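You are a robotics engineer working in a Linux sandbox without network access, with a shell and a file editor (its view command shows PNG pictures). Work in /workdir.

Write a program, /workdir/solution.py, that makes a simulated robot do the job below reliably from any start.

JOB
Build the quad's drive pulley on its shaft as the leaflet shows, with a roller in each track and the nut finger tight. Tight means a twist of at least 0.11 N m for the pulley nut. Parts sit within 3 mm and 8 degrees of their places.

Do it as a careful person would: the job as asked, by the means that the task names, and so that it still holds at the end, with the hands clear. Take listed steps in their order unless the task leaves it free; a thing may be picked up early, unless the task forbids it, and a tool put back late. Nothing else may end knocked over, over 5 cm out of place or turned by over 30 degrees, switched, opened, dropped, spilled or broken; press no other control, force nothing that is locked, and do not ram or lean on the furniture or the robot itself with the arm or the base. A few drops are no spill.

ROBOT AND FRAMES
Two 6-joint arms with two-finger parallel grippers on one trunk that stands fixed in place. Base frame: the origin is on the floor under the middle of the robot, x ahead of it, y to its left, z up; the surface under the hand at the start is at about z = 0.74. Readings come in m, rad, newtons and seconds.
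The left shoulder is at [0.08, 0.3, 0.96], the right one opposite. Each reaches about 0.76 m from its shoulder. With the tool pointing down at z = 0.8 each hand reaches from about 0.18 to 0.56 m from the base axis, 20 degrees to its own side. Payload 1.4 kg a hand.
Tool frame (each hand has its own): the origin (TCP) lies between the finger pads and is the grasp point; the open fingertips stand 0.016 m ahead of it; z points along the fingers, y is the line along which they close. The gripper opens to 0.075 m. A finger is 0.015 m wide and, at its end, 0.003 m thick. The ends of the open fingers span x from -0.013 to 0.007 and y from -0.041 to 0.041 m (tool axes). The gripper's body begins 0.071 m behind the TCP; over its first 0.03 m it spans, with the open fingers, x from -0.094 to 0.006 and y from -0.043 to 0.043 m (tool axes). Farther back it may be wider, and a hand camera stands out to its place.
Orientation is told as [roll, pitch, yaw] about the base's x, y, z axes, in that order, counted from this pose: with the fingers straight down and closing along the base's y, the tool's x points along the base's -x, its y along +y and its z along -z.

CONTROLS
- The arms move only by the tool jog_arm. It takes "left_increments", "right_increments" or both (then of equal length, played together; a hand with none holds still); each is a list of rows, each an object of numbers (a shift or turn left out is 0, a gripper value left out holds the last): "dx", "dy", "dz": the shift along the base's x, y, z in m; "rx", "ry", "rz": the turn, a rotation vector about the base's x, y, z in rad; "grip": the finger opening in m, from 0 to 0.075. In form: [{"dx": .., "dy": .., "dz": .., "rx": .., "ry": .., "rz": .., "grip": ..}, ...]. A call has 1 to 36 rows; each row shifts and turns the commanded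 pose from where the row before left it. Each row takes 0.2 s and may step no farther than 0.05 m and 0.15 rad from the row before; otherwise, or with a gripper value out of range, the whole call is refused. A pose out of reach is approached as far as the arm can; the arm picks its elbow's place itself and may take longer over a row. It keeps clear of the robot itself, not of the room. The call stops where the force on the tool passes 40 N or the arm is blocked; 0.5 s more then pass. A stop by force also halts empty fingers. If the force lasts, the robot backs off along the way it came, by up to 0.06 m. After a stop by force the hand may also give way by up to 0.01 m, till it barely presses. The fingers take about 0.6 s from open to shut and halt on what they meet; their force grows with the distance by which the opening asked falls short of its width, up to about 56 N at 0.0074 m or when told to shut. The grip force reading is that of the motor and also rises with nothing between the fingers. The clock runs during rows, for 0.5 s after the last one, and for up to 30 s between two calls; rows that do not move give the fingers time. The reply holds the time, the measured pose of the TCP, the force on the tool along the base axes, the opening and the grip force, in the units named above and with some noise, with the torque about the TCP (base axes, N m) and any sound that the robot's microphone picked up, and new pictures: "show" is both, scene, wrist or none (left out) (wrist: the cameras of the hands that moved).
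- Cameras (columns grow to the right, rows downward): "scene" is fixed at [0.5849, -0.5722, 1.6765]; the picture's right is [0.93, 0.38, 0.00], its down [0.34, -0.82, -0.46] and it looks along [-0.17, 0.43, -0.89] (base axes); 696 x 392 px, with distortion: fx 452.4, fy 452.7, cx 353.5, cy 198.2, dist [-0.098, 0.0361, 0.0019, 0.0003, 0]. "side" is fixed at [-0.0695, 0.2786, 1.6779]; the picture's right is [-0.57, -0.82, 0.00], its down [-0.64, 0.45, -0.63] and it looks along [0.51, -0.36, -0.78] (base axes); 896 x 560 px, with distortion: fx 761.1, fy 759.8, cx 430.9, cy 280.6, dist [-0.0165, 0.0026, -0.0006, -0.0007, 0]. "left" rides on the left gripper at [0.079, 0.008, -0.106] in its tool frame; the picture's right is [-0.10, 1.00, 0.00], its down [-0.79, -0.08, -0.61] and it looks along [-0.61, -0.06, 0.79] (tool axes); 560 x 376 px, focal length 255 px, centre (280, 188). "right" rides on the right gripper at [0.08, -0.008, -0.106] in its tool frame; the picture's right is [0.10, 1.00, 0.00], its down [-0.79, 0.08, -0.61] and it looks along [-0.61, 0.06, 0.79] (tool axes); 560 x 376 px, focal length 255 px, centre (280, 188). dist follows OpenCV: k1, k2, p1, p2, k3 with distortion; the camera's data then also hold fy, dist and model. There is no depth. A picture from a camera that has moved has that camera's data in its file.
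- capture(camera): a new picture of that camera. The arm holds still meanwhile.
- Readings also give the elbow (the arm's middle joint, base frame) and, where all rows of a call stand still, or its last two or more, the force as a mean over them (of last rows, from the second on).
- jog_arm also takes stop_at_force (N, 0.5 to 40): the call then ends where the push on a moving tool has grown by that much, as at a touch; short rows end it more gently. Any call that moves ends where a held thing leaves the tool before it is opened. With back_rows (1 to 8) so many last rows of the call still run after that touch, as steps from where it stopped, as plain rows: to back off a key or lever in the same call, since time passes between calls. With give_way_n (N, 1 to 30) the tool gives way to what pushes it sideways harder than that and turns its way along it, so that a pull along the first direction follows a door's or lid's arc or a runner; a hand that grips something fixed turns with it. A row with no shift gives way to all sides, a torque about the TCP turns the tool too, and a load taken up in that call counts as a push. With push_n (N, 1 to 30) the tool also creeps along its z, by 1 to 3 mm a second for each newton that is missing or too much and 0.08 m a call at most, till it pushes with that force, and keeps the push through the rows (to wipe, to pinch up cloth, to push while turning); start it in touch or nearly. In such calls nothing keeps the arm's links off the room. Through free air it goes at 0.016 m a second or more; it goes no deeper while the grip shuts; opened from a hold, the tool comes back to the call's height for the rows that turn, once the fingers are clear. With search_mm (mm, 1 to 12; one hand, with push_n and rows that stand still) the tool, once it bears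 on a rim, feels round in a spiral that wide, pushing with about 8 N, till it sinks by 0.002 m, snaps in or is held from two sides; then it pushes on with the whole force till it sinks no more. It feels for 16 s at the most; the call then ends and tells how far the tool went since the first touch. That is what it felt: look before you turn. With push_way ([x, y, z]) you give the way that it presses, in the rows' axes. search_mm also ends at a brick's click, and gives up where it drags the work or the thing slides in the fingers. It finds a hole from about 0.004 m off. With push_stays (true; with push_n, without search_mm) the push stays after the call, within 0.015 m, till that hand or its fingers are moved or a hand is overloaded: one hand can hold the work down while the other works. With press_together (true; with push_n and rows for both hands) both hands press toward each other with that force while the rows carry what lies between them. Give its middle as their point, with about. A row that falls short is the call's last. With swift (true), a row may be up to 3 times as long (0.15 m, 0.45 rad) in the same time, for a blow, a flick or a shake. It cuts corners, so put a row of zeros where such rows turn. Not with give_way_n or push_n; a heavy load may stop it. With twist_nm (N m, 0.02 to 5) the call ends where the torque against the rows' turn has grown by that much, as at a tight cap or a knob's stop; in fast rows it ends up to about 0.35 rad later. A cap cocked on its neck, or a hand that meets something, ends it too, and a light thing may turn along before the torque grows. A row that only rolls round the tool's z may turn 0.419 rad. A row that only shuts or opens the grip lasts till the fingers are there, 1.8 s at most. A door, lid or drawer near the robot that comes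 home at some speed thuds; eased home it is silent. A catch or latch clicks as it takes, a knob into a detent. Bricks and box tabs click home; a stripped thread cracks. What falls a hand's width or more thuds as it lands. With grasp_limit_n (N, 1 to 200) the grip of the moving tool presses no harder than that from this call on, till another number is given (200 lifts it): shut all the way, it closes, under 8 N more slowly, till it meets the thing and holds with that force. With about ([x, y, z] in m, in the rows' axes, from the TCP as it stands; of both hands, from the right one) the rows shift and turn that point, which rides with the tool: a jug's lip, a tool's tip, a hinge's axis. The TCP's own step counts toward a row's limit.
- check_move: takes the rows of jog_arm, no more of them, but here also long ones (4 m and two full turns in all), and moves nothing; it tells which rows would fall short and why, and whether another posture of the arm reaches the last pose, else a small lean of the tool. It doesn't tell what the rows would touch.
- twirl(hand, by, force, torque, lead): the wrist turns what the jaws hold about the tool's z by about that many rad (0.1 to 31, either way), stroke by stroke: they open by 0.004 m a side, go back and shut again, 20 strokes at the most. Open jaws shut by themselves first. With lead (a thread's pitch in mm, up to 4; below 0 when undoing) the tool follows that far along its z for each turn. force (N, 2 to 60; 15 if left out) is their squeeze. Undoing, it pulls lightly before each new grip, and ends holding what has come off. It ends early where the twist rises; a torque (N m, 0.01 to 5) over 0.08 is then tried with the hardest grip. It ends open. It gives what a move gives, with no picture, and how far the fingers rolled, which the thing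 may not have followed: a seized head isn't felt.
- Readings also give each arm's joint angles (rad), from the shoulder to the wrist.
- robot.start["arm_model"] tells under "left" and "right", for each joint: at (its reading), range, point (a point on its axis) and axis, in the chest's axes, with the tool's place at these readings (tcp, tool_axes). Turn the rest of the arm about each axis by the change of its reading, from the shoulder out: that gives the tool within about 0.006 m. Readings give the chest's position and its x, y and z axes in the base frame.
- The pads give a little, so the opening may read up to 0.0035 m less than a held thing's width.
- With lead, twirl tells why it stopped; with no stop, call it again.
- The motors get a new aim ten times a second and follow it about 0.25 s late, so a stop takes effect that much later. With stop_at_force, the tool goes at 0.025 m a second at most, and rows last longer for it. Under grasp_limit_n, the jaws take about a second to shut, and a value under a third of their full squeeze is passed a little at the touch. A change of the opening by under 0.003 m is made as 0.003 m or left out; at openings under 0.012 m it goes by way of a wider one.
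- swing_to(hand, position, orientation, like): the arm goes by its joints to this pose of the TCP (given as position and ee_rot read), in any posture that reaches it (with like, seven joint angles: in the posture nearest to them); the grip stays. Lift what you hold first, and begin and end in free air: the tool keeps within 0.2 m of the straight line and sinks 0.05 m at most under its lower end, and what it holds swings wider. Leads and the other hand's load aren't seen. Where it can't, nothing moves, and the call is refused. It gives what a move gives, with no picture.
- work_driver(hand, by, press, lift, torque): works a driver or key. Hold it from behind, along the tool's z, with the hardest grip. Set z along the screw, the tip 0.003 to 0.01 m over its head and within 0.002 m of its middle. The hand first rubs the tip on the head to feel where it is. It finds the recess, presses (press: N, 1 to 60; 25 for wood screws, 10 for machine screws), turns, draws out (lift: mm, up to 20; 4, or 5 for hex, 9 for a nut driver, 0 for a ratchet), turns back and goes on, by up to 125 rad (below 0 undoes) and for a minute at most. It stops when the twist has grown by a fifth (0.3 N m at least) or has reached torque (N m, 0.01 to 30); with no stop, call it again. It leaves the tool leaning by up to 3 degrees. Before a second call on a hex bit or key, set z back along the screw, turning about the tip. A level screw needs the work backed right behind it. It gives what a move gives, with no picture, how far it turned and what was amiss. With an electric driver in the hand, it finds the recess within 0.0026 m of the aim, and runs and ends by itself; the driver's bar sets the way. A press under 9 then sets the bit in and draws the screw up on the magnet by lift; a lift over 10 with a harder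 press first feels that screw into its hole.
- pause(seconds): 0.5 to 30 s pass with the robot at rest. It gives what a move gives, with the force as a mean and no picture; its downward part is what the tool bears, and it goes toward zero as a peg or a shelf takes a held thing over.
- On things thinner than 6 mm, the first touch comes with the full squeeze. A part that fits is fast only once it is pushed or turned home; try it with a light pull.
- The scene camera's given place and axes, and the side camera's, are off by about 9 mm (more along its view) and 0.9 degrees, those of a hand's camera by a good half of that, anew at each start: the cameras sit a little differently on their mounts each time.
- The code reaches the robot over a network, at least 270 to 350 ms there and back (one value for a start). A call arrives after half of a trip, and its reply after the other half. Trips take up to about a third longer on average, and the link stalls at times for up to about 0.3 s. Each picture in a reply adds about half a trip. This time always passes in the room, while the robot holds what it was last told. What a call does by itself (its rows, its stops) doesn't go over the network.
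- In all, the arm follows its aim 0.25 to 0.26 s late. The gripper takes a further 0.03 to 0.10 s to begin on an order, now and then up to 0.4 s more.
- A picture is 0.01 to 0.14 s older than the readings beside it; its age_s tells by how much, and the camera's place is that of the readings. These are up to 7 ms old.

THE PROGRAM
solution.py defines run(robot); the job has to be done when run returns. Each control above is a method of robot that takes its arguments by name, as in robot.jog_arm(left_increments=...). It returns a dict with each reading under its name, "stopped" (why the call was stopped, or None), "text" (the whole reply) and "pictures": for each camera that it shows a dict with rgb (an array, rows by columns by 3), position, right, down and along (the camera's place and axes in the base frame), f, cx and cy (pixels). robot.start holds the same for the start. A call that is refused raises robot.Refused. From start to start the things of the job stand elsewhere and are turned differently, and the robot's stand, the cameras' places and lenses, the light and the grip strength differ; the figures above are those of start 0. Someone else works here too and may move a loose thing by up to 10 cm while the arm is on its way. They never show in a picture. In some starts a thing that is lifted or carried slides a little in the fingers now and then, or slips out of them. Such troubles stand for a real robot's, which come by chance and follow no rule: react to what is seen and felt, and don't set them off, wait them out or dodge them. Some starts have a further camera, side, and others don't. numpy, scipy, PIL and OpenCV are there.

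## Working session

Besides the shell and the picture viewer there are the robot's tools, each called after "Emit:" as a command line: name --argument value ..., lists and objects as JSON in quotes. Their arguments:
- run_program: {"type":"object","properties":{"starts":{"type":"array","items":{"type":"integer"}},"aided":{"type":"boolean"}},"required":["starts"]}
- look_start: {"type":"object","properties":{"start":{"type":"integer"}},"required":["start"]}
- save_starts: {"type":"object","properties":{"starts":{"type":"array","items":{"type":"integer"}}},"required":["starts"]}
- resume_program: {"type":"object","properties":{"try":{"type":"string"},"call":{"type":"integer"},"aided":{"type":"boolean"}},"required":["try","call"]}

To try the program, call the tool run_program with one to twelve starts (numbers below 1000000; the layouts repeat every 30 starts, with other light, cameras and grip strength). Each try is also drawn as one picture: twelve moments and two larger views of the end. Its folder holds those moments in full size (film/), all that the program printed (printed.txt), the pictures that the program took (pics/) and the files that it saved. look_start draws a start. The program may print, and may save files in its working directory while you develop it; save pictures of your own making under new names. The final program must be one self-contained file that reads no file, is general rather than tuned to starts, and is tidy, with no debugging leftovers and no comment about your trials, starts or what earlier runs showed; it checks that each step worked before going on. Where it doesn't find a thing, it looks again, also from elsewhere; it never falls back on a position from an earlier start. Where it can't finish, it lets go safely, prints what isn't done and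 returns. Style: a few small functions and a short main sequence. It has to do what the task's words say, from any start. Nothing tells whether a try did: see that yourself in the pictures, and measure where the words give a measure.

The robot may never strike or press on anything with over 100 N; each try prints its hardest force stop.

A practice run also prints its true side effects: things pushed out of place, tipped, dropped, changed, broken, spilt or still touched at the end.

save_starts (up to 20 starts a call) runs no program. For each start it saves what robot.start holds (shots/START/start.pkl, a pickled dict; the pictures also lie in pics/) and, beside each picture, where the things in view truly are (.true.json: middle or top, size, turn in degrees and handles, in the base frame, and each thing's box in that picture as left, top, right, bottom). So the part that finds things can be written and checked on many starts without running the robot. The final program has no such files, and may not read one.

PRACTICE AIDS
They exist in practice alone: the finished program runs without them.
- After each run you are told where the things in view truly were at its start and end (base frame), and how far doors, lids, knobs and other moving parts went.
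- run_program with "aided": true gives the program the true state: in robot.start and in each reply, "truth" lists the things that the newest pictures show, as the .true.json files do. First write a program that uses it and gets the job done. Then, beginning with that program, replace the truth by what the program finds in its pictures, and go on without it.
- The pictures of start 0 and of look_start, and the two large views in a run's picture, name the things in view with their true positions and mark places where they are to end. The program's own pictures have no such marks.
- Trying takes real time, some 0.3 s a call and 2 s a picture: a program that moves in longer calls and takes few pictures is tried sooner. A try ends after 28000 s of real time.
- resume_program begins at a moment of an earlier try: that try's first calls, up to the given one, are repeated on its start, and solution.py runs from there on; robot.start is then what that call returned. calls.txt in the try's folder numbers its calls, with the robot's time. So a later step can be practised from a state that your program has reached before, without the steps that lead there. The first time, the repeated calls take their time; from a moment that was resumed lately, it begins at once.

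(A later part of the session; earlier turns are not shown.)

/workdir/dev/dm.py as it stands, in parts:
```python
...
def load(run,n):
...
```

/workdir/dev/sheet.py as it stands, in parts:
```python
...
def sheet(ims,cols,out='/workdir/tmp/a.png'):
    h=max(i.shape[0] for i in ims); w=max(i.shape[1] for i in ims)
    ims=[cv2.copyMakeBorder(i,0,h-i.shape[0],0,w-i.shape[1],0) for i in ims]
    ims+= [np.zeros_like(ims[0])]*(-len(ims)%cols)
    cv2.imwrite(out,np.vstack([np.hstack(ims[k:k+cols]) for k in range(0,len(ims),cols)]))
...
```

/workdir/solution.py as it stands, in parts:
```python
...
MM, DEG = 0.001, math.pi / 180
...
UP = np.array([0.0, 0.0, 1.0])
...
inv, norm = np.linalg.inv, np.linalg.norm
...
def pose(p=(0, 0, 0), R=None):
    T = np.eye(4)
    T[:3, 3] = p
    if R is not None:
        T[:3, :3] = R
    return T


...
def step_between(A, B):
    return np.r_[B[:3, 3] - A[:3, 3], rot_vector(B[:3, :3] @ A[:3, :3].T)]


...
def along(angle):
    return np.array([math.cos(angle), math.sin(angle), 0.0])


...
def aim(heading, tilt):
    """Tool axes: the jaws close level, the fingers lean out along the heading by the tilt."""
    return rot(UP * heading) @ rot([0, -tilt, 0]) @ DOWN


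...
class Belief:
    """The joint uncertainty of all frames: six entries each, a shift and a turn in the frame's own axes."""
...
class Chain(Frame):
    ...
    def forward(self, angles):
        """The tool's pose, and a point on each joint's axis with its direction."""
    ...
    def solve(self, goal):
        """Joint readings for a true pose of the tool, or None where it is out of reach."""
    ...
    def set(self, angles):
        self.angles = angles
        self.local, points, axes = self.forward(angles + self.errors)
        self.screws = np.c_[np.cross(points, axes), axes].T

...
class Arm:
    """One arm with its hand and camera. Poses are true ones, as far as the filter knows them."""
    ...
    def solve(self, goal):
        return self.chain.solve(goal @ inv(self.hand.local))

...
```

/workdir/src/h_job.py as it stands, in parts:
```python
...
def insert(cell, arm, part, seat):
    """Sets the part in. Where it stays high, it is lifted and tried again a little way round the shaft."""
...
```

Emit:
run_program --starts '[0,1,5,7,8,10]' --aided true

```text
start 0: the program ran to its end; ended at 566 s after 400 calls; force stops 0; side effects: cv roller is still touched; picture: runs/034_start0/film.png
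truly, at the start (base frame, m): finned sheave middle [0.262, -0.067, 0.755], turned 99.0 degrees; pulley sleeve middle [0.431, 0.247, 0.76], turned -31.0 degrees; sliding sheave middle [0.494, 0.05, 0.759], turned 72.0 degrees; roller weight middle [0.405, -0.231, 0.757], turned 0.0 degrees; roller weight middle [0.405, -0.275, 0.757], turned 0.0 degrees; roller weight middle [0.405, -0.319, 0.757], turned 0.0 degrees; roller weight middle [0.449, -0.231, 0.757], turned 0.0 degrees; roller weight middle [0.449, -0.275, 0.757], turned 0.0 degrees; roller weight middle [0.449, -0.319, 0.757], turned 0.0 degrees; ramp plate middle [0.591, -0.316, 0.752], turned 152.0 degrees; pulley washer middle [0.418, -0.397, 0.758], turned -90.0 degrees; pulley nut middle [0.418, -0.453, 0.761], turned -90.0 degrees
truly, at the end (base frame, m): finned sheave middle [0.448, -0.1, 0.777], turned 79.0 degrees; pulley sleeve middle [0.448, -0.1, 0.812], turned -83.0 degrees; sliding sheave middle [0.449, -0.099, 0.811], turned -44.0 degrees; roller weight middle [0.455, -0.073, 0.815], turned -104.0 degrees; roller weight middle [0.405, -0.275, 0.757], turned 0.0 degrees; roller weight middle [0.405, -0.319, 0.757], turned 0.0 degrees; roller weight middle [0.429, -0.081, 0.815], turned -44.0 degrees; roller weight middle [0.422, -0.108, 0.845], turned -62.0 degrees; roller weight middle [0.449, -0.319, 0.757], turned 0.0 degrees; ramp plate middle [0.591, -0.316, 0.752], turned 152.0 degrees; pulley washer middle [0.418, -0.397, 0.758], turned -90.0 degrees; pulley nut middle [0.418, -0.453, 0.761], turned -90.0 degrees; pulley leaflet middle [0.752, 0.078, 0.873], turned -83.0 degrees
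<run_path>.Trouble: the roller sticks

start 1: the program ran to its end; ended at 201 s after 142 calls; force stops 0; side effects: cv sheave is still touched; picture: runs/034_start1/film.png
truly, at the start (base frame, m): finned sheave middle [0.487, 0.387, 0.755], turned 43.0 degrees; pulley sleeve middle [0.387, 0.062, 0.76], turned -26.0 degrees; sliding sheave middle [0.601, 0.017, 0.759], turned -89.0 degrees; roller weight middle [0.455, -0.131, 0.757], turned 0.0 degrees; roller weight middle [0.455, -0.175, 0.757], turned 0.0 degrees; roller weight middle [0.455, -0.219, 0.757], turned 0.0 degrees; roller weight middle [0.499, -0.131, 0.757], turned 0.0 degrees; roller weight middle [0.499, -0.175, 0.757], turned 0.0 degrees; roller weight middle [0.499, -0.219, 0.757], turned 0.0 degrees; ramp plate middle [0.605, -0.347, 0.752], turned -19.0 degrees; pulley washer middle [0.468, -0.297, 0.758], turned -90.0 degrees; pulley nut middle [0.469, -0.353, 0.761], turned -92.0 degrees
truly, at the end (base frame, m): finned sheave middle [0.498, 0.0, 0.777], turned 20.0 degrees; pulley sleeve middle [0.498, 0.0, 0.812], turned -1.0 degrees; sliding sheave middle [0.504, 0.002, 0.907], turned -86.0 degrees; roller weight middle [0.455, -0.131, 0.757], turned 0.0 degrees; roller weight middle [0.455, -0.175, 0.757], turned 0.0 degrees; roller weight middle [0.455, -0.219, 0.757], turned 0.0 degrees; roller weight middle [0.499, -0.131, 0.757], turned 0.0 degrees; roller weight middle [0.499, -0.175, 0.757], turned 0.0 degrees; roller weight middle [0.499, -0.219, 0.757], turned 0.0 degrees; ramp plate middle [0.605, -0.347, 0.752], turned -19.0 degrees; pulley washer middle [0.468, -0.297, 0.758], turned -90.0 degrees; pulley nut middle [0.469, -0.353, 0.761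], turned -92.0 degrees; pulley leaflet middle [0.815, 0.165, 0.873], turned -91.0 degrees
<run_path>.Trouble: the sliding sheave is not in the hand

start 5: the program ran to its end; ended at 1095 s after 734 calls; force stops 0; side effects: cv nut is still touched; picture: runs/034_start5/film.png
truly, at the start (base frame, m): finned sheave middle [0.397, 0.192, 0.755], turned 145.0 degrees; pulley sleeve middle [0.596, 0.209, 0.76], turned -164.0 degrees; sliding sheave middle [0.512, 0.361, 0.759], turned -3.0 degrees; roller weight middle [0.455, -0.131, 0.757], turned 0.0 degrees; roller weight middle [0.455, -0.175, 0.757], turned 0.0 degrees; roller weight middle [0.455, -0.219, 0.757], turned 0.0 degrees; roller weight middle [0.499, -0.131, 0.757], turned 0.0 degrees; roller weight middle [0.499, -0.175, 0.757], turned 0.0 degrees; roller weight middle [0.499, -0.219, 0.757], turned 0.0 degrees; ramp plate middle [0.671, -0.167, 0.752], turned 134.0 degrees; pulley washer middle [0.468, -0.297, 0.758], turned -90.0 degrees; pulley nut middle [0.468, -0.353, 0.761], turned -90.0 degrees
truly, at the end (base frame, m): finned sheave middle [0.498, 0.0, 0.777], turned 133.0 degrees; pulley sleeve middle [0.498, 0.0, 0.812], turned 92.0 degrees; sliding sheave middle [0.498, 0.001, 0.811], turned 58.0 degrees; roller weight middle [0.486, 0.024, 0.815], turned -62.0 degrees; roller weight middle [0.472, 0.002, 0.815], turned -2.0 degrees; roller weight middle [0.484, -0.022, 0.815], turned -120.0 degrees; roller weight middle [0.511, 0.022, 0.815], turned 58.0 degrees; roller weight middle [0.51, -0.022, 0.815], turned -62.0 degrees; roller weight middle [0.525, 0.0, 0.815], turned -2.0 degrees; ramp plate middle [0.498, 0.0, 0.83], turned 178.0 degrees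; pulley washer middle [0.498, 0.0, 0.845], turned -59.0 degrees; pulley nut middle [0.498, 0.0, 0.862], turned -175.0 degrees; pulley leaflet middle [0.806, 0.16, 0.873], turned -87.0 degrees
<run_path>.Trouble: a pose is out of reach

start 7: the program ran to its end; ended at 1256 s after 790 calls; force stops 0; side effects: none; picture: runs/034_start7/film.png
truly, at the start (base frame, m): finned sheave middle [0.433, 0.385, 0.755], turned -130.0 degrees; pulley sleeve middle [0.59, 0.4, 0.76], turned 38.0 degrees; sliding sheave middle [0.51, 0.221, 0.759], turned -111.0 degrees; roller weight middle [0.455, -0.081, 0.757], turned 0.0 degrees; roller weight middle [0.455, -0.125, 0.757], turned 0.0 degrees; roller weight middle [0.455, -0.169, 0.757], turned 0.0 degrees; roller weight middle [0.499, -0.081, 0.757], turned 0.0 degrees; roller weight middle [0.499, -0.125, 0.757], turned 0.0 degrees; roller weight middle [0.499, -0.169, 0.757], turned 0.0 degrees; ramp plate middle [0.616, -0.089, 0.752], turned 178.0 degrees; pulley washer middle [0.468, -0.247, 0.758], turned -90.0 degrees; pulley nut middle [0.469, -0.304, 0.761], turned -85.0 degrees
truly, at the end (base frame, m): finned sheave middle [0.498, 0.05, 0.777], turned -172.0 degrees; pulley sleeve middle [0.498, 0.05, 0.812], turned 33.0 degrees; sliding sheave middle [0.498, 0.051, 0.811], turned 157.0 degrees; roller weight middle [0.52, 0.066, 0.815], turned -143.0 degrees; roller weight middle [0.501, 0.025, 0.815], turned 96.0 degrees; roller weight middle [0.523, 0.04, 0.815], turned 157.0 degrees; roller weight middle [0.477, 0.035, 0.815], turned 36.0 degrees; roller weight middle [0.475, 0.061, 0.815], turned 157.0 degrees; roller weight middle [0.496, 0.077, 0.815], turned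 97.0 degrees; ramp plate middle [0.498, 0.05, 0.83], turned 157.0 degrees; pulley washer middle [0.499, 0.05, 0.845], turned -51.0 degrees; pulley nut middle [0.498, 0.05, 0.852], turned -14.0 degrees

start 8: the program ran to its end; ended at 196 s after 141 calls; force stops 0; side effects: cv sheave is still touched; picture: runs/034_start8/film.png
truly, at the start (base frame, m): finned sheave middle [0.332, -0.054, 0.755], turned -121.0 degrees; pulley sleeve middle [0.511, 0.282, 0.76], turned 141.0 degrees; sliding sheave middle [0.607, 0.053, 0.759], turned -176.0 degrees; roller weight middle [0.455, -0.131, 0.757], turned 0.0 degrees; roller weight middle [0.455, -0.175, 0.757], turned 0.0 degrees; roller weight middle [0.455, -0.219, 0.757], turned 0.0 degrees; roller weight middle [0.499, -0.131, 0.757], turned 0.0 degrees; roller weight middle [0.499, -0.175, 0.757], turned 0.0 degrees; roller weight middle [0.499, -0.219, 0.757], turned 0.0 degrees; ramp plate middle [0.631, -0.215, 0.752], turned 56.0 degrees; pulley washer middle [0.468, -0.297, 0.758], turned -90.0 degrees; pulley nut middle [0.467, -0.352, 0.761], turned -84.0 degrees
truly, at the end (base frame, m): finned sheave middle [0.498, 0.0, 0.777], turned -131.0 degrees; pulley sleeve middle [0.498, 0.0, 0.812], turned 117.0 degrees; sliding sheave middle [0.54, 0.09, 0.885], turned -169.0 degrees; roller weight middle [0.455, -0.131, 0.757], turned 0.0 degrees; roller weight middle [0.455, -0.175, 0.757], turned 0.0 degrees; roller weight middle [0.455, -0.219, 0.757], turned 0.0 degrees; roller weight middle [0.499, -0.131, 0.757], turned 0.0 degrees; roller weight middle [0.499, -0.175, 0.757], turned 0.0 degrees; roller weight middle [0.499, -0.219, 0.757], turned 0.0 degrees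; ramp plate middle [0.631, -0.215, 0.752], turned 56.0 degrees; pulley washer middle [0.468, -0.297, 0.758], turned -90.0 degrees; pulley nut middle [0.467, -0.352, 0.761], turned -84.0 degrees; pulley leaflet middle [0.825, 0.274, 0.873], turned -88.0 degrees
<run_path>.Trouble: a pose is out of reach

start 10: the program ran to its end; ended at 170 s after 129 calls; force stops 0; side effects: none; picture: runs/034_start10/film.png
truly, at the start (base frame, m): finned sheave middle [0.632, 0.023, 0.755], turned -5.0 degrees; pulley sleeve middle [0.304, 0.275, 0.76], turned 99.0 degrees; sliding sheave middle [0.544, 0.31, 0.759], turned 171.0 degrees; roller weight middle [0.455, -0.131, 0.757], turned 0.0 degrees; roller weight middle [0.455, -0.175, 0.757], turned 0.0 degrees; roller weight middle [0.455, -0.219, 0.757], turned 0.0 degrees; roller weight middle [0.499, -0.131, 0.757], turned 0.0 degrees; roller weight middle [0.499, -0.175, 0.757], turned 0.0 degrees; roller weight middle [0.499, -0.219, 0.757], turned 0.0 degrees; ramp plate middle [0.653, -0.269, 0.752], turned -130.0 degrees; pulley washer middle [0.468, -0.297, 0.758], turned -90.0 degrees; pulley nut middle [0.47, -0.353, 0.761], turned -91.0 degrees
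truly, at the end (base frame, m): finned sheave middle [0.498, 0.0, 0.777], turned -7.0 degrees; pulley sleeve middle [0.304, 0.275, 0.76], turned 99.0 degrees; sliding sheave middle [0.544, 0.31, 0.759], turned 171.0 degrees; roller weight middle [0.455, -0.131, 0.757], turned 0.0 degrees; roller weight middle [0.455, -0.175, 0.757], turned 0.0 degrees; roller weight middle [0.455, -0.219, 0.757], turned 0.0 degrees; roller weight middle [0.499, -0.131, 0.757], turned 0.0 degrees; roller weight middle [0.499, -0.175, 0.757], turned 0.0 degrees; roller weight middle [0.499, -0.219, 0.757], turned 0.0 degrees; ramp plate middle [0.653, -0.269, 0.752], turned -130.0 degrees; pulley washer middle [0.468, -0.297, 0.758], turned -90.0 degrees; pulley nut middle [0.47, -0.353, 0.761], turned -91.0 degrees
<run_path>.Trouble: the fingers missed the sleeve
```

```bash
cd /workdir && echo "--- 10"; dev/lc 034_start10 'SAVED sleeve' 1,30; echo "--- 1"; dev/lc 034_start1/ 'SAVED sliding' 1,40 2>/dev/null || sed -n '/SAVED sliding/,$p' runs/034_start1/log.txt | head -40; echo '--- 8'; tail -32 runs/034_start8/log.txt | grep -v '^    \|^  File' | cut -c1-190
```

```text
--- 10
SAVED sleeve 75
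76 l inspect/travel d[-163.4 281.2 -5.0]rz24 L[-1.8 1.8 -6.5] Fz2 g43.7/0 
77 l inspect/travel d[1.3 -1.1 -20.9] L[3.7 -1.4 3.2] Fz2 g43.7/0 
  v21 c78 inspect: sha 0.24[484.1 1.4] | sle 0.41 [287.3 277.6 740.0] l0.0 err[-16.7 2.6 0] t0
PLAN sleeve [287.3 277.6 740.0] left [30.0 -5.6 -29.8]
79 l take/travel d[-0.3 0 25.4] L[-1.5 0.7 -3.4] Fz-3 g43.7/0 
80 l take/travel d[-13.2 -3.5 7.0] L[0.2 0.5 0.9] Fz1 g43.7/0 
81 l take/travel d[0.3 -0.5 -76.2] L[1.6 -0.2 4.7] Fz4 g46.6/0 
  v22 c82 take: sha 0.26[483.3 1.9] | sle 0.33 [286.0 277.4 740.5] l0.1 err[-18.0 2.4 0.5] t0
83 l take/travel d[0.1 -0.2 -28.6] L[-0.4 0.8 17.0] Fz3 g46.6/0 
  v23 c84 take: sha 0.25[483.3 1.9] | sle 0.32 [285.7 277.5 740.4] l0.1 err[-18.3 2.5 0.4] t0
85 l take/travel d[0.5 -0.4 -28.7] L[-0.5 0.4 28.7] Fz1 g46.6/0 
  v24 c86 take: sha 0.25[483.2 2.0] | sle 0.32 [285.5 277.4 740.3] l0.2 err[-18.4 2.4 0.3] t0
87 l take/settle d[0.4 -0.3 -31.4] L[-0.5 0.3 31.4] Fz1 g46.6/0 
88 l take/settle d[0.5 -0.3 -31.4] L[-0.5 0.3 31.3] Fz1 g46.6/0 
89 l take/settle d[0.5 -0.3 -31.3] L[-0.5 0.3 31.3] Fz0 g46.6/0 
90 l take/settle d[0.5 -0.3 -31.3] L[-0.5 0.3 31.3] Fz0 g46.6/0 
91 l take d[0 0 0] L[-1.4 0 29.9] Fz-1 g0.0/41 
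TROUBLE the fingers missed the sleeve take
92 r  d[0 0 0] L[1.9 -1.3 0.5] Fz0 g75.0/0 
93 l  d[0 0 0] L[-1.0 -0.5 30.3] Fz-0 g40.0/0 
94 l inspect/travel d[-1.2 0.1 87.7] L[-2.3 1.4 0.5] Fz-2 g40.0/0 
95 l inspect/travel d[-13.1 -0.1 -6.8] L[2.6 -0.7 1.5] Fz-2 g40.0/0 
96 l inspect/travel d[-2.3 0.7 -28.5] L[-1.9 0.3 1.1] Fz2 g40.0/0 
  v25 c97 inspect: sha 0.25[483.2 1.9] | sle 0.31 [285.5 277.8 740.0] l0.1 err[-18.5 2.7 0] t0
PLAN sleeve [285.5 277.8 740.0] left [30.0 -5.6 -29.6]
98 l take/travel d[-0.4 0 25.0] L[-0.6 -0.2 -4.6] Fz-1 g40.0/0 
99 l take/travel d[18.2 -0.7 9.9] L[-0.2 0.2 2.9] Fz0 g40.0/0 
100 l take/travel d[1.2 -0.2 -78.7] L[3.1 -2.8 3.9] Fz2 g46.0/0 
  v26 c101 take: sha 0.25[482.8 2.1] | sle 0.31 [284.7 277.7 740.3] l0.1 err[-19.3 2.6 0.3] t0
--- 1
--- 8
135 186s l take/settle d[-0.1 -0.5 1.2] lag[0.5 0.0 -0.7 0.0 0.0 0.1] Fz1 Tz0.00 g55.4/0 
136 188s l take d[0.0 0.0 0.0] lag[0.8 -0.7 -1.6 -0.1 0.1 0.1] Fz2 Tz0.01 g32.3/58 
137 190s l take d[0.0 -0.0 30.0] lag[-13.9 6.1 -26.8 1.5 3.3 -0.1] Fz-5 Tz-0.03 g32.3/58 slid[93.4 58.4 3.4] 3.6 
  v35 c138 take/watch: fin 0.58 | sli 0.44 [93.2 59.3 2.0] l3.9 y-267.7 err[-1.2 -10.0 0.9] t4 y-176.0
139 193s l bring/travel d[0.0 -0.0 146.0] lag[5.8 -0.6 -3.8 -0.0 -0.9 0.3] Fz-3 Tz0.02 g32.3/58 slid[100.0 57.8 145.4] 3.0 
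140 194s l bring/travel d[-51.8 29.3 2.5]rz7 lag[-5.5 0.5 -15.1 0.7 1.9 -0.8] Fz-3 Tz-0.07 g32.3/58 slid[43.8 88.6 133.2] 2.0 
  v36 c141 line_up/watch: sha 0.00[495.3 -8.8] | fin 0.51 | sle 0.47 | sli(NO) 0.00 [39.0 91.2 126.5] l3.3 y-261.2 err[-4.6 -7.9 0.4] t15 y-169.0
  v37 c141 line_up/watch: sli 0.56 [48.5 88.7 126.5] l14.6 y-260.9 err[-0.9 -8.9 -0.1] t15 y-169.0
TROUBLE a pose is out of reach bring/line_up
Traceback (most recent call last):
<run_path>.Trouble: a pose is out of reach
```

```bash
cd /workdir && sed -i 's|f=$(ls -d /workdir/runs/$1\*)/log.txt|f=$(ls -d /workdir/runs/$1 2>/dev/null \|\| ls -d /workdir/runs/$1*)/log.txt|' dev/lc; dev/lc 034_start1 'SAVED sliding' 1,30; grep -n "^8[3-7]\b" runs/034_start10/calls.txt | cut -c1-300; ls runs/034_start10; grep -A8 "^83 \|^84 " runs/034_start10/log.txt | head -3
```

```text
SAVED sliding sheave 121
122 l inspect/travel d[11.3 39.4 -10.2] L[-0.7 0.2 -9.0] Fz-3 Tz0.12 g38.5/0 
  v30 c123 inspect: sha 0.35[500.7 -1.4] | sli 0.41 [603.4 15.2 740.0] l0.1 y61.3 err[2.4 -1.7 0] t0 y-89.0
PLAN sliding sheave [603.4 15.2 740.0] left [40.0 -27.7 -29.0]
124 l take/travel d[102.4 -28.4 -18.0] L[-0.3 -0.1 7.3] Fz2 g38.5/0 
125 l take/travel d[0.6 -0.4 -84.3] L[0.2 -0.2 2.5] Fz0 g55.5/0 
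  v31 c126 take: sli 0.49 [603.2 15.4 740.0] l0.2 y61.3 err[2.3 -1.5 0] t0 y-89.0
127 l take/travel d[0.3 -0.7 -29.3] L[0.3 2.5 -0.8] Fz1 g55.5/0 
  v32 c128 take: sli 0.37 [603.3 15.4 740.0] l0.1 y61.3 err[2.3 -1.6 0] t0 y-89.0
129 l take/travel d[0.1 -2.0 -11.7] L[0.4 0.4 0.7] Fz2 g55.5/0 
  v33 c130 take: sli 0.32 [603.3 15.3 740.0] l0.2 y61.3 err[2.3 -1.7 0] t0 y-89.0
131 l take/settle d[-0.8 -0.9 -3.9] L[0.5 -0.6 0.4] Fz1 g55.5/0 
132 l take/settle d[-0.5 0.6 -0.4] L[-0.6 0.2 -2.3] Fz0 g55.5/0 
133 l take/settle d[0.6 -0.2 2.3] L[0.4 0.8 -1.3] Fz2 g55.5/0 
134 l take/settle d[-0.4 -0.8 1.3] L[-0.9 -0.4 -2.2] Fz-1 g55.5/0 
135 l take d[0 0 0] L[0.1 -1.1 -1.3] Fz-0 g32.0/58 
136 l take d[-0.1 0.1 30.1] L[-4.2 11.5 -27.5] Fz-5 g32.0/58 slid[96.6 29.0 2.3] 2.9 
  v34 c137 take/watch: sli 0.33 [96.5 29.5 0.9] l2.6 y62.6 err[2.0 -4.7 -0.1] t3 y-88.0
138 l bring/travel d[-0.8 0.4 147.3] L[-3.6 -5.1 8.9] Fz-4 g32.3/58 slid[92.2 24.0 157.8] 3.9 
139 l bring/travel d[-45.3 64.4 -9.9]rz9 L[-6.0 -3.3 -5.1] Fz-2 Tz-0.11 g32.3/58 slid[42.5 85.3 143.3] 0.9 
  v35 c140 line_up/watch: sli(NO) 0.02 [40.8 86.8 142.7] l1.7 y70.2 err[-2.7 0.1 -0.3] t34 y-79.0
  v36 c140 line_up/watch: sli 0.09 [45.0 91.5 143.8] l11.6 y71.2 err[-0.9 1.6 0.4] t34 y-79.0
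141 l bring/line_up d[-40.2 -83.6 3.4]rz-11 L[1.3 5.0 2.3] Fz-5 g32.3/58 slid[2.0 5.4 148.6] 0.6 
  v37 c142 line_up/watch: sli(NO) 0.09 [2.6 7.2 148.8] l0.7 y61.8 err[-0.8 3.6 0.8] t33 y-86.0
  v38 c142 line_up/watch: sli(NO) 0.09 [2.6 7.2 148.8] l0.7 y61.8 err[-0.8 3.6 0.8] t33 y-86.0
TROUBLE the sliding sheave is not in the hand line_up/watch
<run_path>.Trouble: the sliding sheave is not in the hand

83:83 113.1 s jog_arm
84:84 114.1 s jog_arm
85:85 115.4 s jog_arm
86:86 116.4 s jog_arm
87:87 117.7 s jog_arm
calls.txt
cell_18.pkl
cell_75.pkl
d012.pkl
d013.pkl
d014.pkl
d015.pkl
d016.pkl
d017.pkl
d018.pkl
d019.pkl
d020.pkl
d022.pkl
d023.pkl
d024.pkl
d026.pkl
d027.pkl
d028.pkl
d030.pkl
d031.pkl
d032.pkl
film
film.png
log.txt
pics
printed.txt
solution.py
v001.jpg
v002.jpg
v003.jpg
v004.jpg
v005.jpg
v006.jpg
v007.jpg
v008.jpg
v009.jpg
v010.jpg
v011.jpg
v012.jpg
v013.jpg
v014.jpg
v015.jpg
v016.jpg
v017.jpg
v018.jpg
v019.jpg
v020.jpg
v021.jpg
v022.jpg
v023.jpg
v024.jpg
v025.jpg
v026.jpg
v027.jpg
v028.jpg
v029.jpg
v030.jpg
v031.jpg
v032.jpg
83 113s l take/travel d[0.1 -0.2 -28.6] lag[-0.4 0.8 17.0 -0.2 -0.7 -0.1] Fz3 Tz0.08 g46.6/0 
  v23 c84 take: sha 0.25[483.3 1.9] | fin 0.41 | sle 0.32 [285.7 277.5 740.4] l0.1 err[-18.3 2.5 0.4] t0
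85 115s l take/travel d[0.5 -0.4 -28.7] lag[-0.5 0.4 28.7 -0.2 -0.7 -0.2] Fz1 Tz0.03 g46.6/0 
```

```bash
cd /workdir && dev/vs '034_start10' None 2 0.5 22 24 && cp tmp/a.png tmp/b.png; python - <<'E'
import cv2,glob
print(sorted(glob.glob('/workdir/runs/034_start10/film/*')))
E
```

```text
['/workdir/runs/034_start10/film/00_0s.png', '/workdir/runs/034_start10/film/01_11s.png', '/workdir/runs/034_start10/film/02_31s.png', '/workdir/runs/034_start10/film/03_42s.png', '/workdir/runs/034_start10/film/04_59s.png', '/workdir/runs/034_start10/film/05_71s.png', '/workdir/runs/034_start10/film/06_86s.png', '/workdir/runs/034_start10/film/07_97s.png', '/workdir/runs/034_start10/film/08_118s.png', '/workdir/runs/034_start10/film/09_133s.png', '/workdir/runs/034_start10/film/10_158s.png', '/workdir/runs/034_start10/film/11_170s.png']
```

```bash
cd /workdir && python - <<'E'
import cv2,sys,numpy as np
sys.path.insert(0,'dev'); import sheet
a=cv2.imread('runs/034_start10/film/08_118s.png'); print(a.shape)
b=cv2.imread('runs/034_start1/v037.jpg'); c=cv2.imread('runs/034_start1/v034.jpg'); d=cv2.imread('runs/034_start8/v037.jpg')
f=lambda i:cv2.resize(i,(600,330),interpolation=cv2.INTER_AREA)
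sheet.sheet([f(a),f(c),f(b),f(d)],2)
E
```

```text
(400, 640, 3)
```

View /workdir/tmp/a.png

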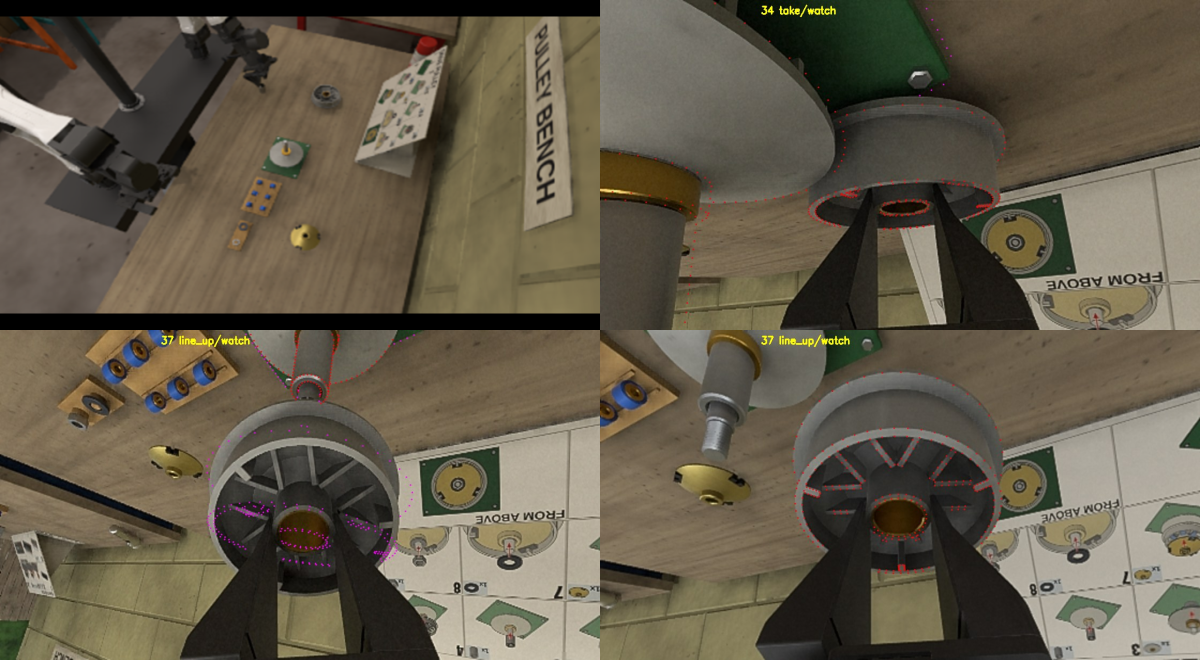

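```bash
cd /workdir && cat > tmp/x.py <<'E'
def run(robot):
    import re
    b=Belief(); arm=Arm(robot,b,'left'); here=arm.chain.T; shown=0
    for z in (.765,.9):
      for az in (-40,0):
        for off in (0,45,-45):
            out=[]
            for tilt in (10,20,30,40):
                path=[here]+[pose(arm.base*[1,1,0]+d*along(az*DEG)+z*UP,aim((az+off)*DEG,tilt*DEG)) for d in np.arange(.38,.15,-.01)]
                rows=[dict(zip(('dx','dy','dz','rx','ry','rz'),step_between(A,B).tolist())) for A,B in zip(path,path[1:])]
                r=robot.check_move(left_increments=rows)
                if shown<1 and tilt==30: print(r['text'][:600], list(r)); shown+=1
                m=re.findall(r'[Rr]ows? (\d+)',r['text']); k=int(m[0]) if m else 24
                arm.chain.set(arm.chain.angles)
                mine=[i for i,T in enumerate(path[1:]) if arm.solve(T) is None]
                T=path[k-1]; q=arm.solve(T); w=arm.chain.forward(q)[1][4] if q is not None else np.zeros(3)
                out.append(f"t{tilt}:{.38-.01*(k-2):.2f}/{(.38-.01*(mine[0]-1)) if mine else 0:.2f} q{np.round(q[1:4],2) if q is not None else ''}")
            print(z,az,off,*out)
    print(arm.chain.limits)
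E
cat src/*.py tmp/x.py > solution.py; python - <<'E'
import json,glob,numpy as np
for s in range(30):
    t={}
    for f in glob.glob(f'/workdir/shots/{s}/pics/*.true.json'):
        d=json.load(open(f)); d=d if isinstance(d,list) else d.get('things',d)
        for o in d: t.setdefault(o['name'],o.get('centre'))
    try:
        w=np.array(t['pulley washer'][:2]); sh=np.round(w+[.03,.297],3)
        print(s,sh,{k[:6]:(int(1000*np.linalg.norm(np.array(t[k][:2])-sh)),int(1000*min(np.hypot(t[k][0]-.06,t[k][1]-y) for y in(.3,-.3)))) for k in('finned sheave','pulley sleeve','sliding sheave','ramp plate')})
    except Exception as e: print(s,'?',e)
E
```

```text
0 [ 0.448 -0.1  ] {'finned': (188, 308), 'pulley': (347, 374), 'slidin': (156, 500), 'ramp p': (259, 531)}
1 [0.498 0.   ] {'finned': (387, 435), 'pulley': (127, 404), 'slidin': (104, 610), 'ramp p': (363, 547)}
2 [0.498 0.   ] {'finned': (195, 601), 'pulley': (347, 439), 'slidin': (197, 506), 'ramp p': (168, 398)}
3 [0.498 0.05 ] {'finned': (211, 359), 'pulley': (165, 476), 'slidin': (248, 570), 'ramp p': (156, 410)}
4 [0.498 0.1  ] {'finned': (163, 321), 'pulley': (259, 523), 'slidin': (177, 557), 'ramp p': (183, 648)}
5 [0.498 0.   ] {'finned': (216, 353), 'pulley': (230, 543), 'slidin': (361, 456), 'ramp p': (240, 625)}
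6 [ 0.498 -0.1  ] {'finned': (357, 343), 'pulley': (132, 408), 'slidin': (181, 614), 'ramp p': (176, 306)}
7 [0.498 0.05 ] {'finned': (341, 382), 'pulley': (361, 539), 'slidin': (171, 456), 'ramp p': (182, 594)}
8 [0.498 0.   ] {'finned': (174, 366), 'pulley': (282, 451), 'slidin': (121, 600), 'ramp p': (252, 577)}
9 [0.498 0.   ] {'finned': (205, 480), 'pulley': (388, 422), 'slidin': (149, 628), 'ramp p': (186, 591)}
10 [0.498 0.   ] {'finned': (135, 635), 'pulley': (336, 245), 'slidin': (313, 484), 'ramp p': (310, 593)}
11 [0.498 0.05 ] {'finned': (198, 342), 'pulley': (246, 430), 'slidin': (171, 374), 'ramp p': (223, 649)}
12 [0.498 0.05 ] {'finned': (182, 402), 'pulley': (343, 362), 'slidin': (188, 359), 'ramp p': (195, 613)}
13 [ 0.548 -0.05 ] {'finned': (322, 380), 'pulley': (191, 497), 'slidin': (199, 619), 'ramp p': (163, 410)}
14 [ 0.548 -0.1  ] {'finned': (217, 432), 'pulley': (135, 648), 'slidin': (398, 506), 'ramp p': (285, 682)}
15 [ 0.548 -0.05 ] {'finned': (300, 389), 'pulley': (140, 477), 'slidin': (117, 439), 'ramp p': (257, 690)}
16 [0.498 0.   ] {'finned': (242, 323), 'pulley': (348, 549), 'slidin': (185, 515), 'ramp p': (211, 689)}
17 [0.498 0.   ] {'finned': (245, 294), 'pulley': (152, 508), 'slidin': (360, 465), 'ramp p': (160, 384)}
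18 [0.498 0.05 ] {'finned': (175, 339), 'pulley': (238, 409), 'slidin': (253, 578), 'ramp p': (124, 615)}
19 [0.498 0.1  ] {'finned': (282, 409), 'pulley': (155, 468), 'slidin': (148, 583), 'ramp p': (467, 389)}
20 [0.548 0.05 ] {'finned': (203, 345), 'pulley': (129, 499), 'slidin': (360, 443), 'ramp p': (159, 449)}
21 [0.498 0.05 ] {'finned': (159, 349), 'pulley': (264, 284), 'slidin': (265, 542), 'ramp p': (131, 615)}
22 [ 0.548 -0.05 ] {'finned': (211, 390), 'pulley': (176, 515), 'slidin': (152, 671), 'ramp p': (185, 393)}
23 [0.548 0.   ] {'finned': (344, 529), 'pulley': (138, 460), 'slidin': (172, 556), 'ramp p': (149, 425)}
24 [0.498 0.1  ] {'finned': (157, 433), 'pulley': (106, 410), 'slidin': (306, 414), 'ramp p': (264, 565)}
25 [0.498 0.   ] {'finned': (301, 390), 'pulley': (121, 436), 'slidin': (190, 570), 'ramp p': (230, 306)}
26 [ 0.498 -0.05 ] {'finned': (181, 476), 'pulley': (118, 388), 'slidin': (344, 394), 'ramp p': (278, 617)}
27 [0.498 0.1  ] {'finned': (189, 550), 'pulley': (207, 279), 'slidin': (329, 522), 'ramp p': (175, 654)}
28 [0.498 0.05 ] {'finned': (268, 358), 'pulley': (242, 485), 'slidin': (234, 577), 'ramp p': (128, 419)}
29 [ 0.548 -0.05 ] {'finned': (311, 431), 'pulley': (169, 516), 'slidin': (154, 611), 'ramp p': (344, 671)}
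```

Emit:
run_program --starts '[10]' --aided true

```text
start 10: the program ran to its end; ended at 16 s after 48 calls; force stops 0; side effects: none; picture: runs/035_start10/film.png
truly, at the start (base frame, m): finned sheave middle [0.632, 0.023, 0.755], turned -5.0 degrees; pulley sleeve middle [0.304, 0.275, 0.76], turned 99.0 degrees; sliding sheave middle [0.544, 0.31, 0.759], turned 171.0 degrees; roller weight middle [0.455, -0.131, 0.757], turned 0.0 degrees; roller weight middle [0.455, -0.175, 0.757], turned 0.0 degrees; roller weight middle [0.455, -0.219, 0.757], turned 0.0 degrees; roller weight middle [0.499, -0.131, 0.757], turned 0.0 degrees; roller weight middle [0.499, -0.175, 0.757], turned 0.0 degrees; roller weight middle [0.499, -0.219, 0.757], turned 0.0 degrees; ramp plate middle [0.653, -0.269, 0.752], turned -130.0 degrees; pulley washer middle [0.468, -0.297, 0.758], turned -90.0 degrees; pulley nut middle [0.47, -0.353, 0.761], turned -91.0 degrees
truly, at the end (base frame, m): finned sheave middle [0.632, 0.023, 0.755], turned -5.0 degrees; pulley sleeve middle [0.304, 0.275, 0.76], turned 99.0 degrees; sliding sheave middle [0.544, 0.31, 0.759], turned 171.0 degrees; roller weight middle [0.455, -0.131, 0.757], turned 0.0 degrees; roller weight middle [0.455, -0.175, 0.757], turned 0.0 degrees; roller weight middle [0.455, -0.219, 0.757], turned 0.0 degrees; roller weight middle [0.499, -0.131, 0.757], turned 0.0 degrees; roller weight middle [0.499, -0.175, 0.757], turned 0.0 degrees; roller weight middle [0.499, -0.219, 0.757], turned 0.0 degrees; ramp plate middle [0.653, -0.269, 0.752], turned -130.0 degrees; pulley washer middle [0.468, -0.297, 0.758], turned -90.0 degrees; pulley nut middle [0.47, -0.353, 0.761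], turned -91.0 degrees
left hand would fall short: row 11, 12, 13, 14, 15, 16, 17, 18, 19, 20, 21, 22, 23 (row 11: the arm would meet the robot's body; short by 0.006 m and 0.0 rad; no clear posture reaches the last pose from here) ['stopped', 'text', 'left hand would fall short', 'truth', 'pictures']
0.765 -40 0 t10:0.25/0.00 q[0.31 2.43 0.23] t20:0.27/0.00 q[0.26 2.53 0.  ] t30:0.29/0.20 q[ 0.25  2.62 -0.26] t40:0.29/0.24 q[ 0.25  2.79 -0.6 ]
0.765 -40 45 t10:0.28/0.00 q[0.39 2.3  0.32] t20:0.32/0.00 q[0.42 2.26 0.22] t30:0.33/0.00 q[0.4  2.34 0.05] t40:0.34/0.18 q[ 0.42  2.41 -0.13]
0.765 -40 -45 t10:0.22/0.00 q[0.22 2.56 0.23] t20:0.22/0.00 q[0.14 2.68 0.09] t30:0.22/0.00 q[ 0.1   2.78 -0.06] t40:0.23/0.18 q[ 0.14  2.83 -0.22]
0.765 0 0 t10:0.22/0.00 q[0.22 2.56 0.19] t20:0.24/0.00 q[ 0.17  2.65 -0.03] t30:0.26/0.20 q[ 0.17  2.75 -0.29] t40:0.26/0.24 q[ 0.18  2.91 -0.65]
0.765 0 45 t10:0.19/0.00 q[0.13 2.68 0.2 ] t20:0.22/0.00 q[0.14 2.68 0.09] t30:0.23/0.00 q[ 0.13  2.74 -0.06] t40:0.23/0.18 q[ 0.15  2.83 -0.22]
0.765 0 -45 t10:0.18/0.00 q[0.1  2.72 0.2 ] t20:0.20/0.00 q[0.07 2.76 0.07] t30:0.21/0.00 q[ 0.07  2.82 -0.06] t40:0.22/0.18 q[ 0.12  2.87 -0.21]
0.9 -40 0 t10:0.18/0.00 q[-0.31  2.39  0.89] t20:0.20/0.00 q[-0.41  2.47  0.74] t30:0.22/0.00 q[-0.5   2.56  0.56] t40:0.23/0.00 q[-0.63  2.68  0.39]
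0.9 -40 45 t10:0.16/0.00 q[-0.41  2.45  0.97] t20:0.16/0.00 q[-0.54  2.52  0.93] t30:0.16/0.00 q[-0.65  2.59  0.91] t40:0.16/0.00 q[-0.7   2.65  0.92]
0.9 -40 -45 t10:0.16/0.00 q[-0.41  2.45  0.97] t20:0.16/0.00 q[-0.54  2.52  0.93] t30:0.16/0.00 q[-0.65  2.59  0.91] t40:0.16/0.00 q[-0.7   2.65  0.92]
0.9 0 0 t10:0.18/0.00 q[-0.31  2.39  0.89] t20:0.20/0.00 q[-0.41  2.47  0.74] t30:0.22/0.00 q[-0.5   2.56  0.56] t40:0.22/0.00 q[-0.69  2.7   0.43]
0.9 0 45 t10:0.16/0.00 q[-0.41  2.45  0.97] t20:0.16/0.00 q[-0.54  2.52  0.93] t30:0.16/0.00 q[-0.65  2.59  0.91] t40:0.16/0.00 q[-0.7   2.65  0.92]
0.9 0 -45 t10:0.16/0.00 q[-0.41  2.45  0.97] t20:0.16/0.00 q[-0.54  2.52  0.93] t30:0.16/0.00 q[-0.65  2.59  0.91] t40:0.16/0.00 q[-0.7   2.65  0.92]
[[-2.58309  3.01942]
 [-1.53589  2.05949]
 [ 0.03491  3.05433]
 [-1.53589  1.53589]
 [ 0.03491  3.10669]
 [-2.05949  2.05949]]
```

```bash
cd /workdir && grep -n "SAVED\|PLAN\|TROUBLE" runs/034_start0/log.txt | tail -12; awk '/SAVED roller/{n++} n==3' runs/034_start0/log.txt > tmp/l.txt; sed -E 's/_r\///; s/insert\///; s/^([0-9]+) [0-9]+s /\1 /; s/lag\[([^ ]*) ([^ ]*) ([^ ]*) [^]]*\]/L[\1 \2 \3]/; s/ (fin|sle) -?[0-9.]+ \|//g; s/ Tz-?0.0[0-9]//; s/-0\.0\b/0/g; s/\b0\.0\b/0/g' tmp/l.txt | head -58 | cut -c1-170
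```

```text
78:SAVED sleeve 73
84:PLAN sleeve [435.5 246.3 740.0] left [30.0 -8.1 -45.6]
131:SAVED sliding sheave 124
135:PLAN sliding sheave [502.2 41.8 740.1] left [30.0 -30.3 -42.1]
183:SAVED roller 174
188:PLAN roller [407.0 -237.4 748.7] right [30.0 -1.1 -1.9]
229:SAVED roller 218
234:PLAN roller [451.5 -237.8 748.3] right [30.0 -3.0 49.6]
273:SAVED roller 260
278:PLAN roller [449.9 -281.4 747.9] none
292:PLAN roller [450.1 -281.2 748.0] right [30.0 0.9 26.5]
416:TROUBLE the roller sticks insert
SAVED roller 260
261 r inspect/travel d[0 0 8.6] L[0 -1.0 -2.9] Fz0 g21.1/0 
262 r inspect/travel d[-0.9 -161.2 3.2]rz-42 L[-0.4 4.2 -2.7] Fz0 g21.1/0 
263 r inspect/travel d[0.1 -4.2 -33.8] L[2.3 -1.2 3.6] Fz1 g21.1/0 
  v61 c264 inspect: sha 0.22[452.9 -106.3] | sli 0.40 y75.8 err[5.1 -6.5 0.2] t0 y47.0 | rol 0.69 [449.9 -281.4 747.9] l0.0 y0.9 err[0.9 -6.4 -0.1] t90 y0.0
PLAN roller [449.9 -281.4 747.9] none
265 r turn_sheave/travel d[-0.2 0 31.3] L[-1.6 -1.1 -6.5] Fz-2 g21.1/0 
266 r turn_sheave/travel d[-30.8 192.2 5.4]rz63 L[0 -1.7 4.8] Fz-2 g21.1/0 
267 r turn_sheave/travel d[-0.2 1.8 -41.3] L[3.3 0.8 2.2] Fz-0 g15.2/0 
  v62 c268 turn_sheave: sha 0.00[452.9 -106.2] | sli 0.46 [0.2 0.8 52.2] l0.1 y75.8 err[5.2 -6.4 0.2] t0 y47.0
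269 r turn_sheave d[-3.0 -0.1 -18.5] L[-3.0 0.5 -1.0] Fz0 g15.2/0 
270 r turn_sheave/settle d[3.0 -0.5 -7.0] L[-0.3 0.4 1.9] Fz-0 g15.2/0 
271 r turn_sheave d[0 0 0] L[0.7 0.1 1.4] Fz1 g3.0/56 
272 r turn_sheave d[50.4 29.7 1.8]rz-79 L[0.3 0.6 1.1] Fz0 Tz0.10 g3.0/56 
273 r turn_sheave d[0 0 0] L[-1.0 1.0 0.8] Fz-0 g14.1/0 
274 r turn_sheave/travel d[-0.2 -0.2 59.5] L[-1.3 -0.6 -7.0] Fz-2 g14.1/0 
275 r turn_sheave/travel d[1.8 -37.9 6.1]rz39 L[2.1 -0.4 6.6] Fz0 g14.1/0 
276 r turn_sheave/travel d[-2.2 0.4 -11.7] L[1.3 -1.4 1.1] Fz0 g14.1/0 
  v63 c277 turn_sheave: sha 0.40[453.0 -106.1] | sli 0.57 [0.2 0.8 52.2] l0.1 y-3.5 err[5.3 -6.3 0.2] t0 y-32.0
PLAN roller [450.1 -281.2 748.0] right [30.0 0.9 26.5]
278 r take/travel d[-11.4 -183.6 4.9]rz-25 L[0.8 -0.1 -6.1] Fz0 g14.1/0 
279 r take/travel d[-0.6 0 -79.5] L[-1.7 0.1 4.8] Fz1 g30.0/0 
  v64 c280 take: sha 0.18[453.0 -106.0] | sli 0.23 y-3.6 err[5.3 -6.2 0.2] t0 y-32.0 | rol 0.75 [450.3 -281.4 748.0] l0.0 y0.2 err[1.3 -6.4 0] t90 y0.0
281 r take/travel d[1.7 -0.5 -34.7] L[-0.4 0.5 0] Fz2 g30.0/0 
  v65 c282 take: rol 0.59 [449.7 -281.4 748.7] l0.0 y0.5 err[0.7 -6.4 0.7] t90 y0.0
283 r take/travel d[0 -0.2 -11.5] L[-2.5 -0.8 -1.9] Fz3 g30.0/0 
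  v66 c284 take: rol 0.63 [449.8 -281.4 748.6] l0.0 y0.7 err[0.8 -6.4 0.6] t90 y0.0
285 r take/settle d[2.3 0.4 -1.4] L[1.2 0.2 1.3] Fz0 g30.0/0 
286 r take/settle d[-1.2 -0.2 -1.3] L[2.2 0 1.1] Fz1 g30.0/0 
287 r take/settle d[-2.2 0 -1.1] L[-0.3 -0.3 -0.6] Fz0 g30.0/0 
288 r take d[0 0 0] L[-1.0 0.1 -1.6] Fz-0 g13.3/8 
289 r take d[-0.1 0 30.3] L[-3.5 0.3 -4.5] Fz-5 g13.3/9 roll[-7.1 -174.7 33.9] 0.7 
  v67 c290 take/watch: sli(NO) 0.12 [0.2 0.8 52.2] l0.1 y-3.5 err[5.3 -6.2 0.2] t0 y-32.0
291 r bring/travel d[-0.5 0 107.3] L[2.0 1.0 -0.1] Fz-3 g13.3/9 roll[-5.2 -174.7 139.8] 0.8 
292 r bring/travel d[-22.2 160.9 0.1]rz26 L[1.0 -2.9 3.4] Fz-2 g13.3/9 roll[-23.8 -14.4 143.4] 0.1 
  v68 c293 line_up/watch: sha 0.33[453.1 -106.0] | sli 0.48 [0.2 0.8 52.2] l0.1 y-3.6 err[5.2 -6.2 0.2] t0 y-32.0
294 r bring/line_up d[-0.8 3.4 -42.4] L[-0.5 1.9 1.8] Fz1 g13.3/8 roll[-25.3 -9.6 102.8] 0.2 
  v69 c295 line_up/watch: sha 0.39[453.0 -106.1] | sli 0.41 [0.1 0.8 52.1] l0.1 y-3.5 err[5.2 -6.2 0.1] t0 y-32.0
296 r bring/line_up d[0.5 -1.7 -9.9] L[-0.3 2.1 0.1] Fz2 g13.3/9 roll[-25.3 -9.5 93.1] 0.3 
  v70 c297 line_up/watch: sha 0.38[453.1 -106.0] | sli 0.39 [0.1 0.8 52.1] l0.1 y-3.5 err[5.2 -6.2 0.1] t0 y-32.0
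298 r lower/line_up d[-2.3 2.1 -5.9]rz4 L[1.3 -1.8 0.1] Fz1 g13.3/8 roll[-22.7 -14.9 86.1] 16.6 
  v71 c299 line_up/watch: sha 0.35[453.0 -106.1] | sli 0.35 [0 0.8 52.1] l0.1 y-3.6 err[5.1 -6.2 0.1] t0 y-32.0
300 r lower/line_up d[-1.5 2.1 -4.7] L[-1.2 -0.8 -2.7] Fz-0 g13.3/9 roll[-25.4 -14.3 78.2] 17.3 
301 r tuck/lower d[1.2 0.8 -0.4] L[1.6 -0.1 -0.1] Fz1 g13.3/8 roll[-22.2 -13.5 77.9] 17.3 
302 r tuck/lower d[0 0 -5.0] L[1.1 0.3 1.5] Fz1 g13.3/9 roll[-22.7 -13.0 74.6] 17.3 
303 r tuck/lower d[0 0 -5.0] L[1.7 1.1 5.3] Fz3 g13.3/9 roll[-21.9 -12.2 73.3] 17.3 
304 r tuck/lower d[0 0 -5.0] L[2.3 0.7 9.9] Fz6 g13.3/9 roll[-21.3 -12.6 73.0] 17.4 
305 r tuck/lower d[0 0 8.0] L[2.2 0.3 2.5] Fz0 g13.3/8 roll[-21.4 -13.1 73.5] 17.5 
306 r tuck d[1.0 -0.5 -5.1]rz-11 L[3.4 -1.4 7.0] Fz6 g13.3/9 roll[-22.3 -10.4 73.9] 1.8 
307 r tuck/lower d[0.4 -1.1 -3.2] L[3.1 -0.2 9.9] Fz6 g13.3/9 roll[-22.3 -10.0 73.7] 1.3 
308 r tuck/lower d[0 0 7.8] L[2.9 0 2.6] Fz-0 g13.3/9 roll[-22.5 -9.8 74.2] 1.3 
309 r insert d[2.8 0 28.1] L[-0.6 0.3 -3.4] Fz-1 g13.3/9 roll[-23.1 -9.6 96.2] 1.5 
  v72 c310 line_up/watch: sha 0.38[453.0 -106.1] | sli 0.38 [0 1.0 52.1] l0.1 y-4.7 err[5.1 -6.1 0.1] t0 y-33.0
311 r lower/line_up d[-3.8 1.8 -9.5]rz9 L[0.6 1.7 5.7] Fz-0 g13.3/9 roll[-23.2 -11.2 91.8] 16.7 
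  v73 c312 line_up/watch: sha 0.35[453.0 -106.1] | sli 0.36 [0 1.0 52.1] l0.1 y-4.7 err[5.0 -6.1 0.1] t0 y-33.0
313 r lower/line_up d[-0.8 -1.8 -10.4] L[1.3 0.1 0] Fz1 g13.3/9 roll[-22.9 -13.2 81.0] 16.8 
314 r tuck/lower d[-1.3 -0.1 -3.1] L[-1.1 -0.2 -0.3] Fz0 g13.3/9 roll[-25.2 -13.6 77.6] 17.2 
315 r tuck/lower d[0 0 -5.1] L[-0.5 0.7 0] Fz1 g13.3/9 roll[-24.6 -12.7 73.0] 17.2 
```

```bash
cd /workdir && grep -E "tuck/lower|  v(7[0-9]|8[0-9]|9[0-9])" tmp/l.txt | awk '/tuck\/lower/{ if ($0 ~ /d\[0.0 0.0 [0-9]/ || $0 ~ /d\[-?0.[0-9] -?0.[0-9] [0-9]/) print}' | sed -E 's/.*(lag\[[^]]*\]).*(g[0-9.]+).*(roll.*)/\3/' | tr '\n' ' '; dev/vs '034_start0' "(190,90,380,230)" 3 1.0 66 67 70 71 72 90
```

```text
roll[-21.4 -13.1 73.5] 17.5  roll[-22.5 -9.8 74.2] 1.3  roll[-21.8 -11.4 72.8] 17.4  roll[-22.3 -9.3 73.8] 1.5  roll[-22.1 -10.1 72.3] 17.4  roll[-22.1 -8.9 73.8] 1.2  roll[-21.8 -10.4 72.0] 17.3  roll[-22.4 -8.1 73.1] 1.2  roll[-22.6 -9.9 72.2] 17.4  roll[-22.3 -8.1 73.0] 1.3  roll[-23.2 -9.3 71.8] 17.1  roll[-26.9 -6.2 68.8] 1.0  roll[-21.9 -9.3 72.2] 17.1  roll[-22.6 -6.6 73.5] 1.1  roll[-26.0 -7.7 71.7] 17.6  roll[-23.9 -6.6 72.7] 1.7  [ WARN:0@0.021] global loadsave.cpp:275 findDecoder imread_('/workdir/runs/034_start0/v090.jpg'): can't open/read file: check file path/integrity
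Traceback (most recent call last):
  File "/workdir/dev/vs", line 7, in <module>
    if crop: im=im[crop[1]*2:crop[3]*2,crop[0]*2:crop[2]*2].copy()
                ~~^^^^^^^^^^^^^^^^^^^^^^^^^^^^^^^^^^^^^^^^^
TypeError: 'NoneType' object is not subscriptable
```

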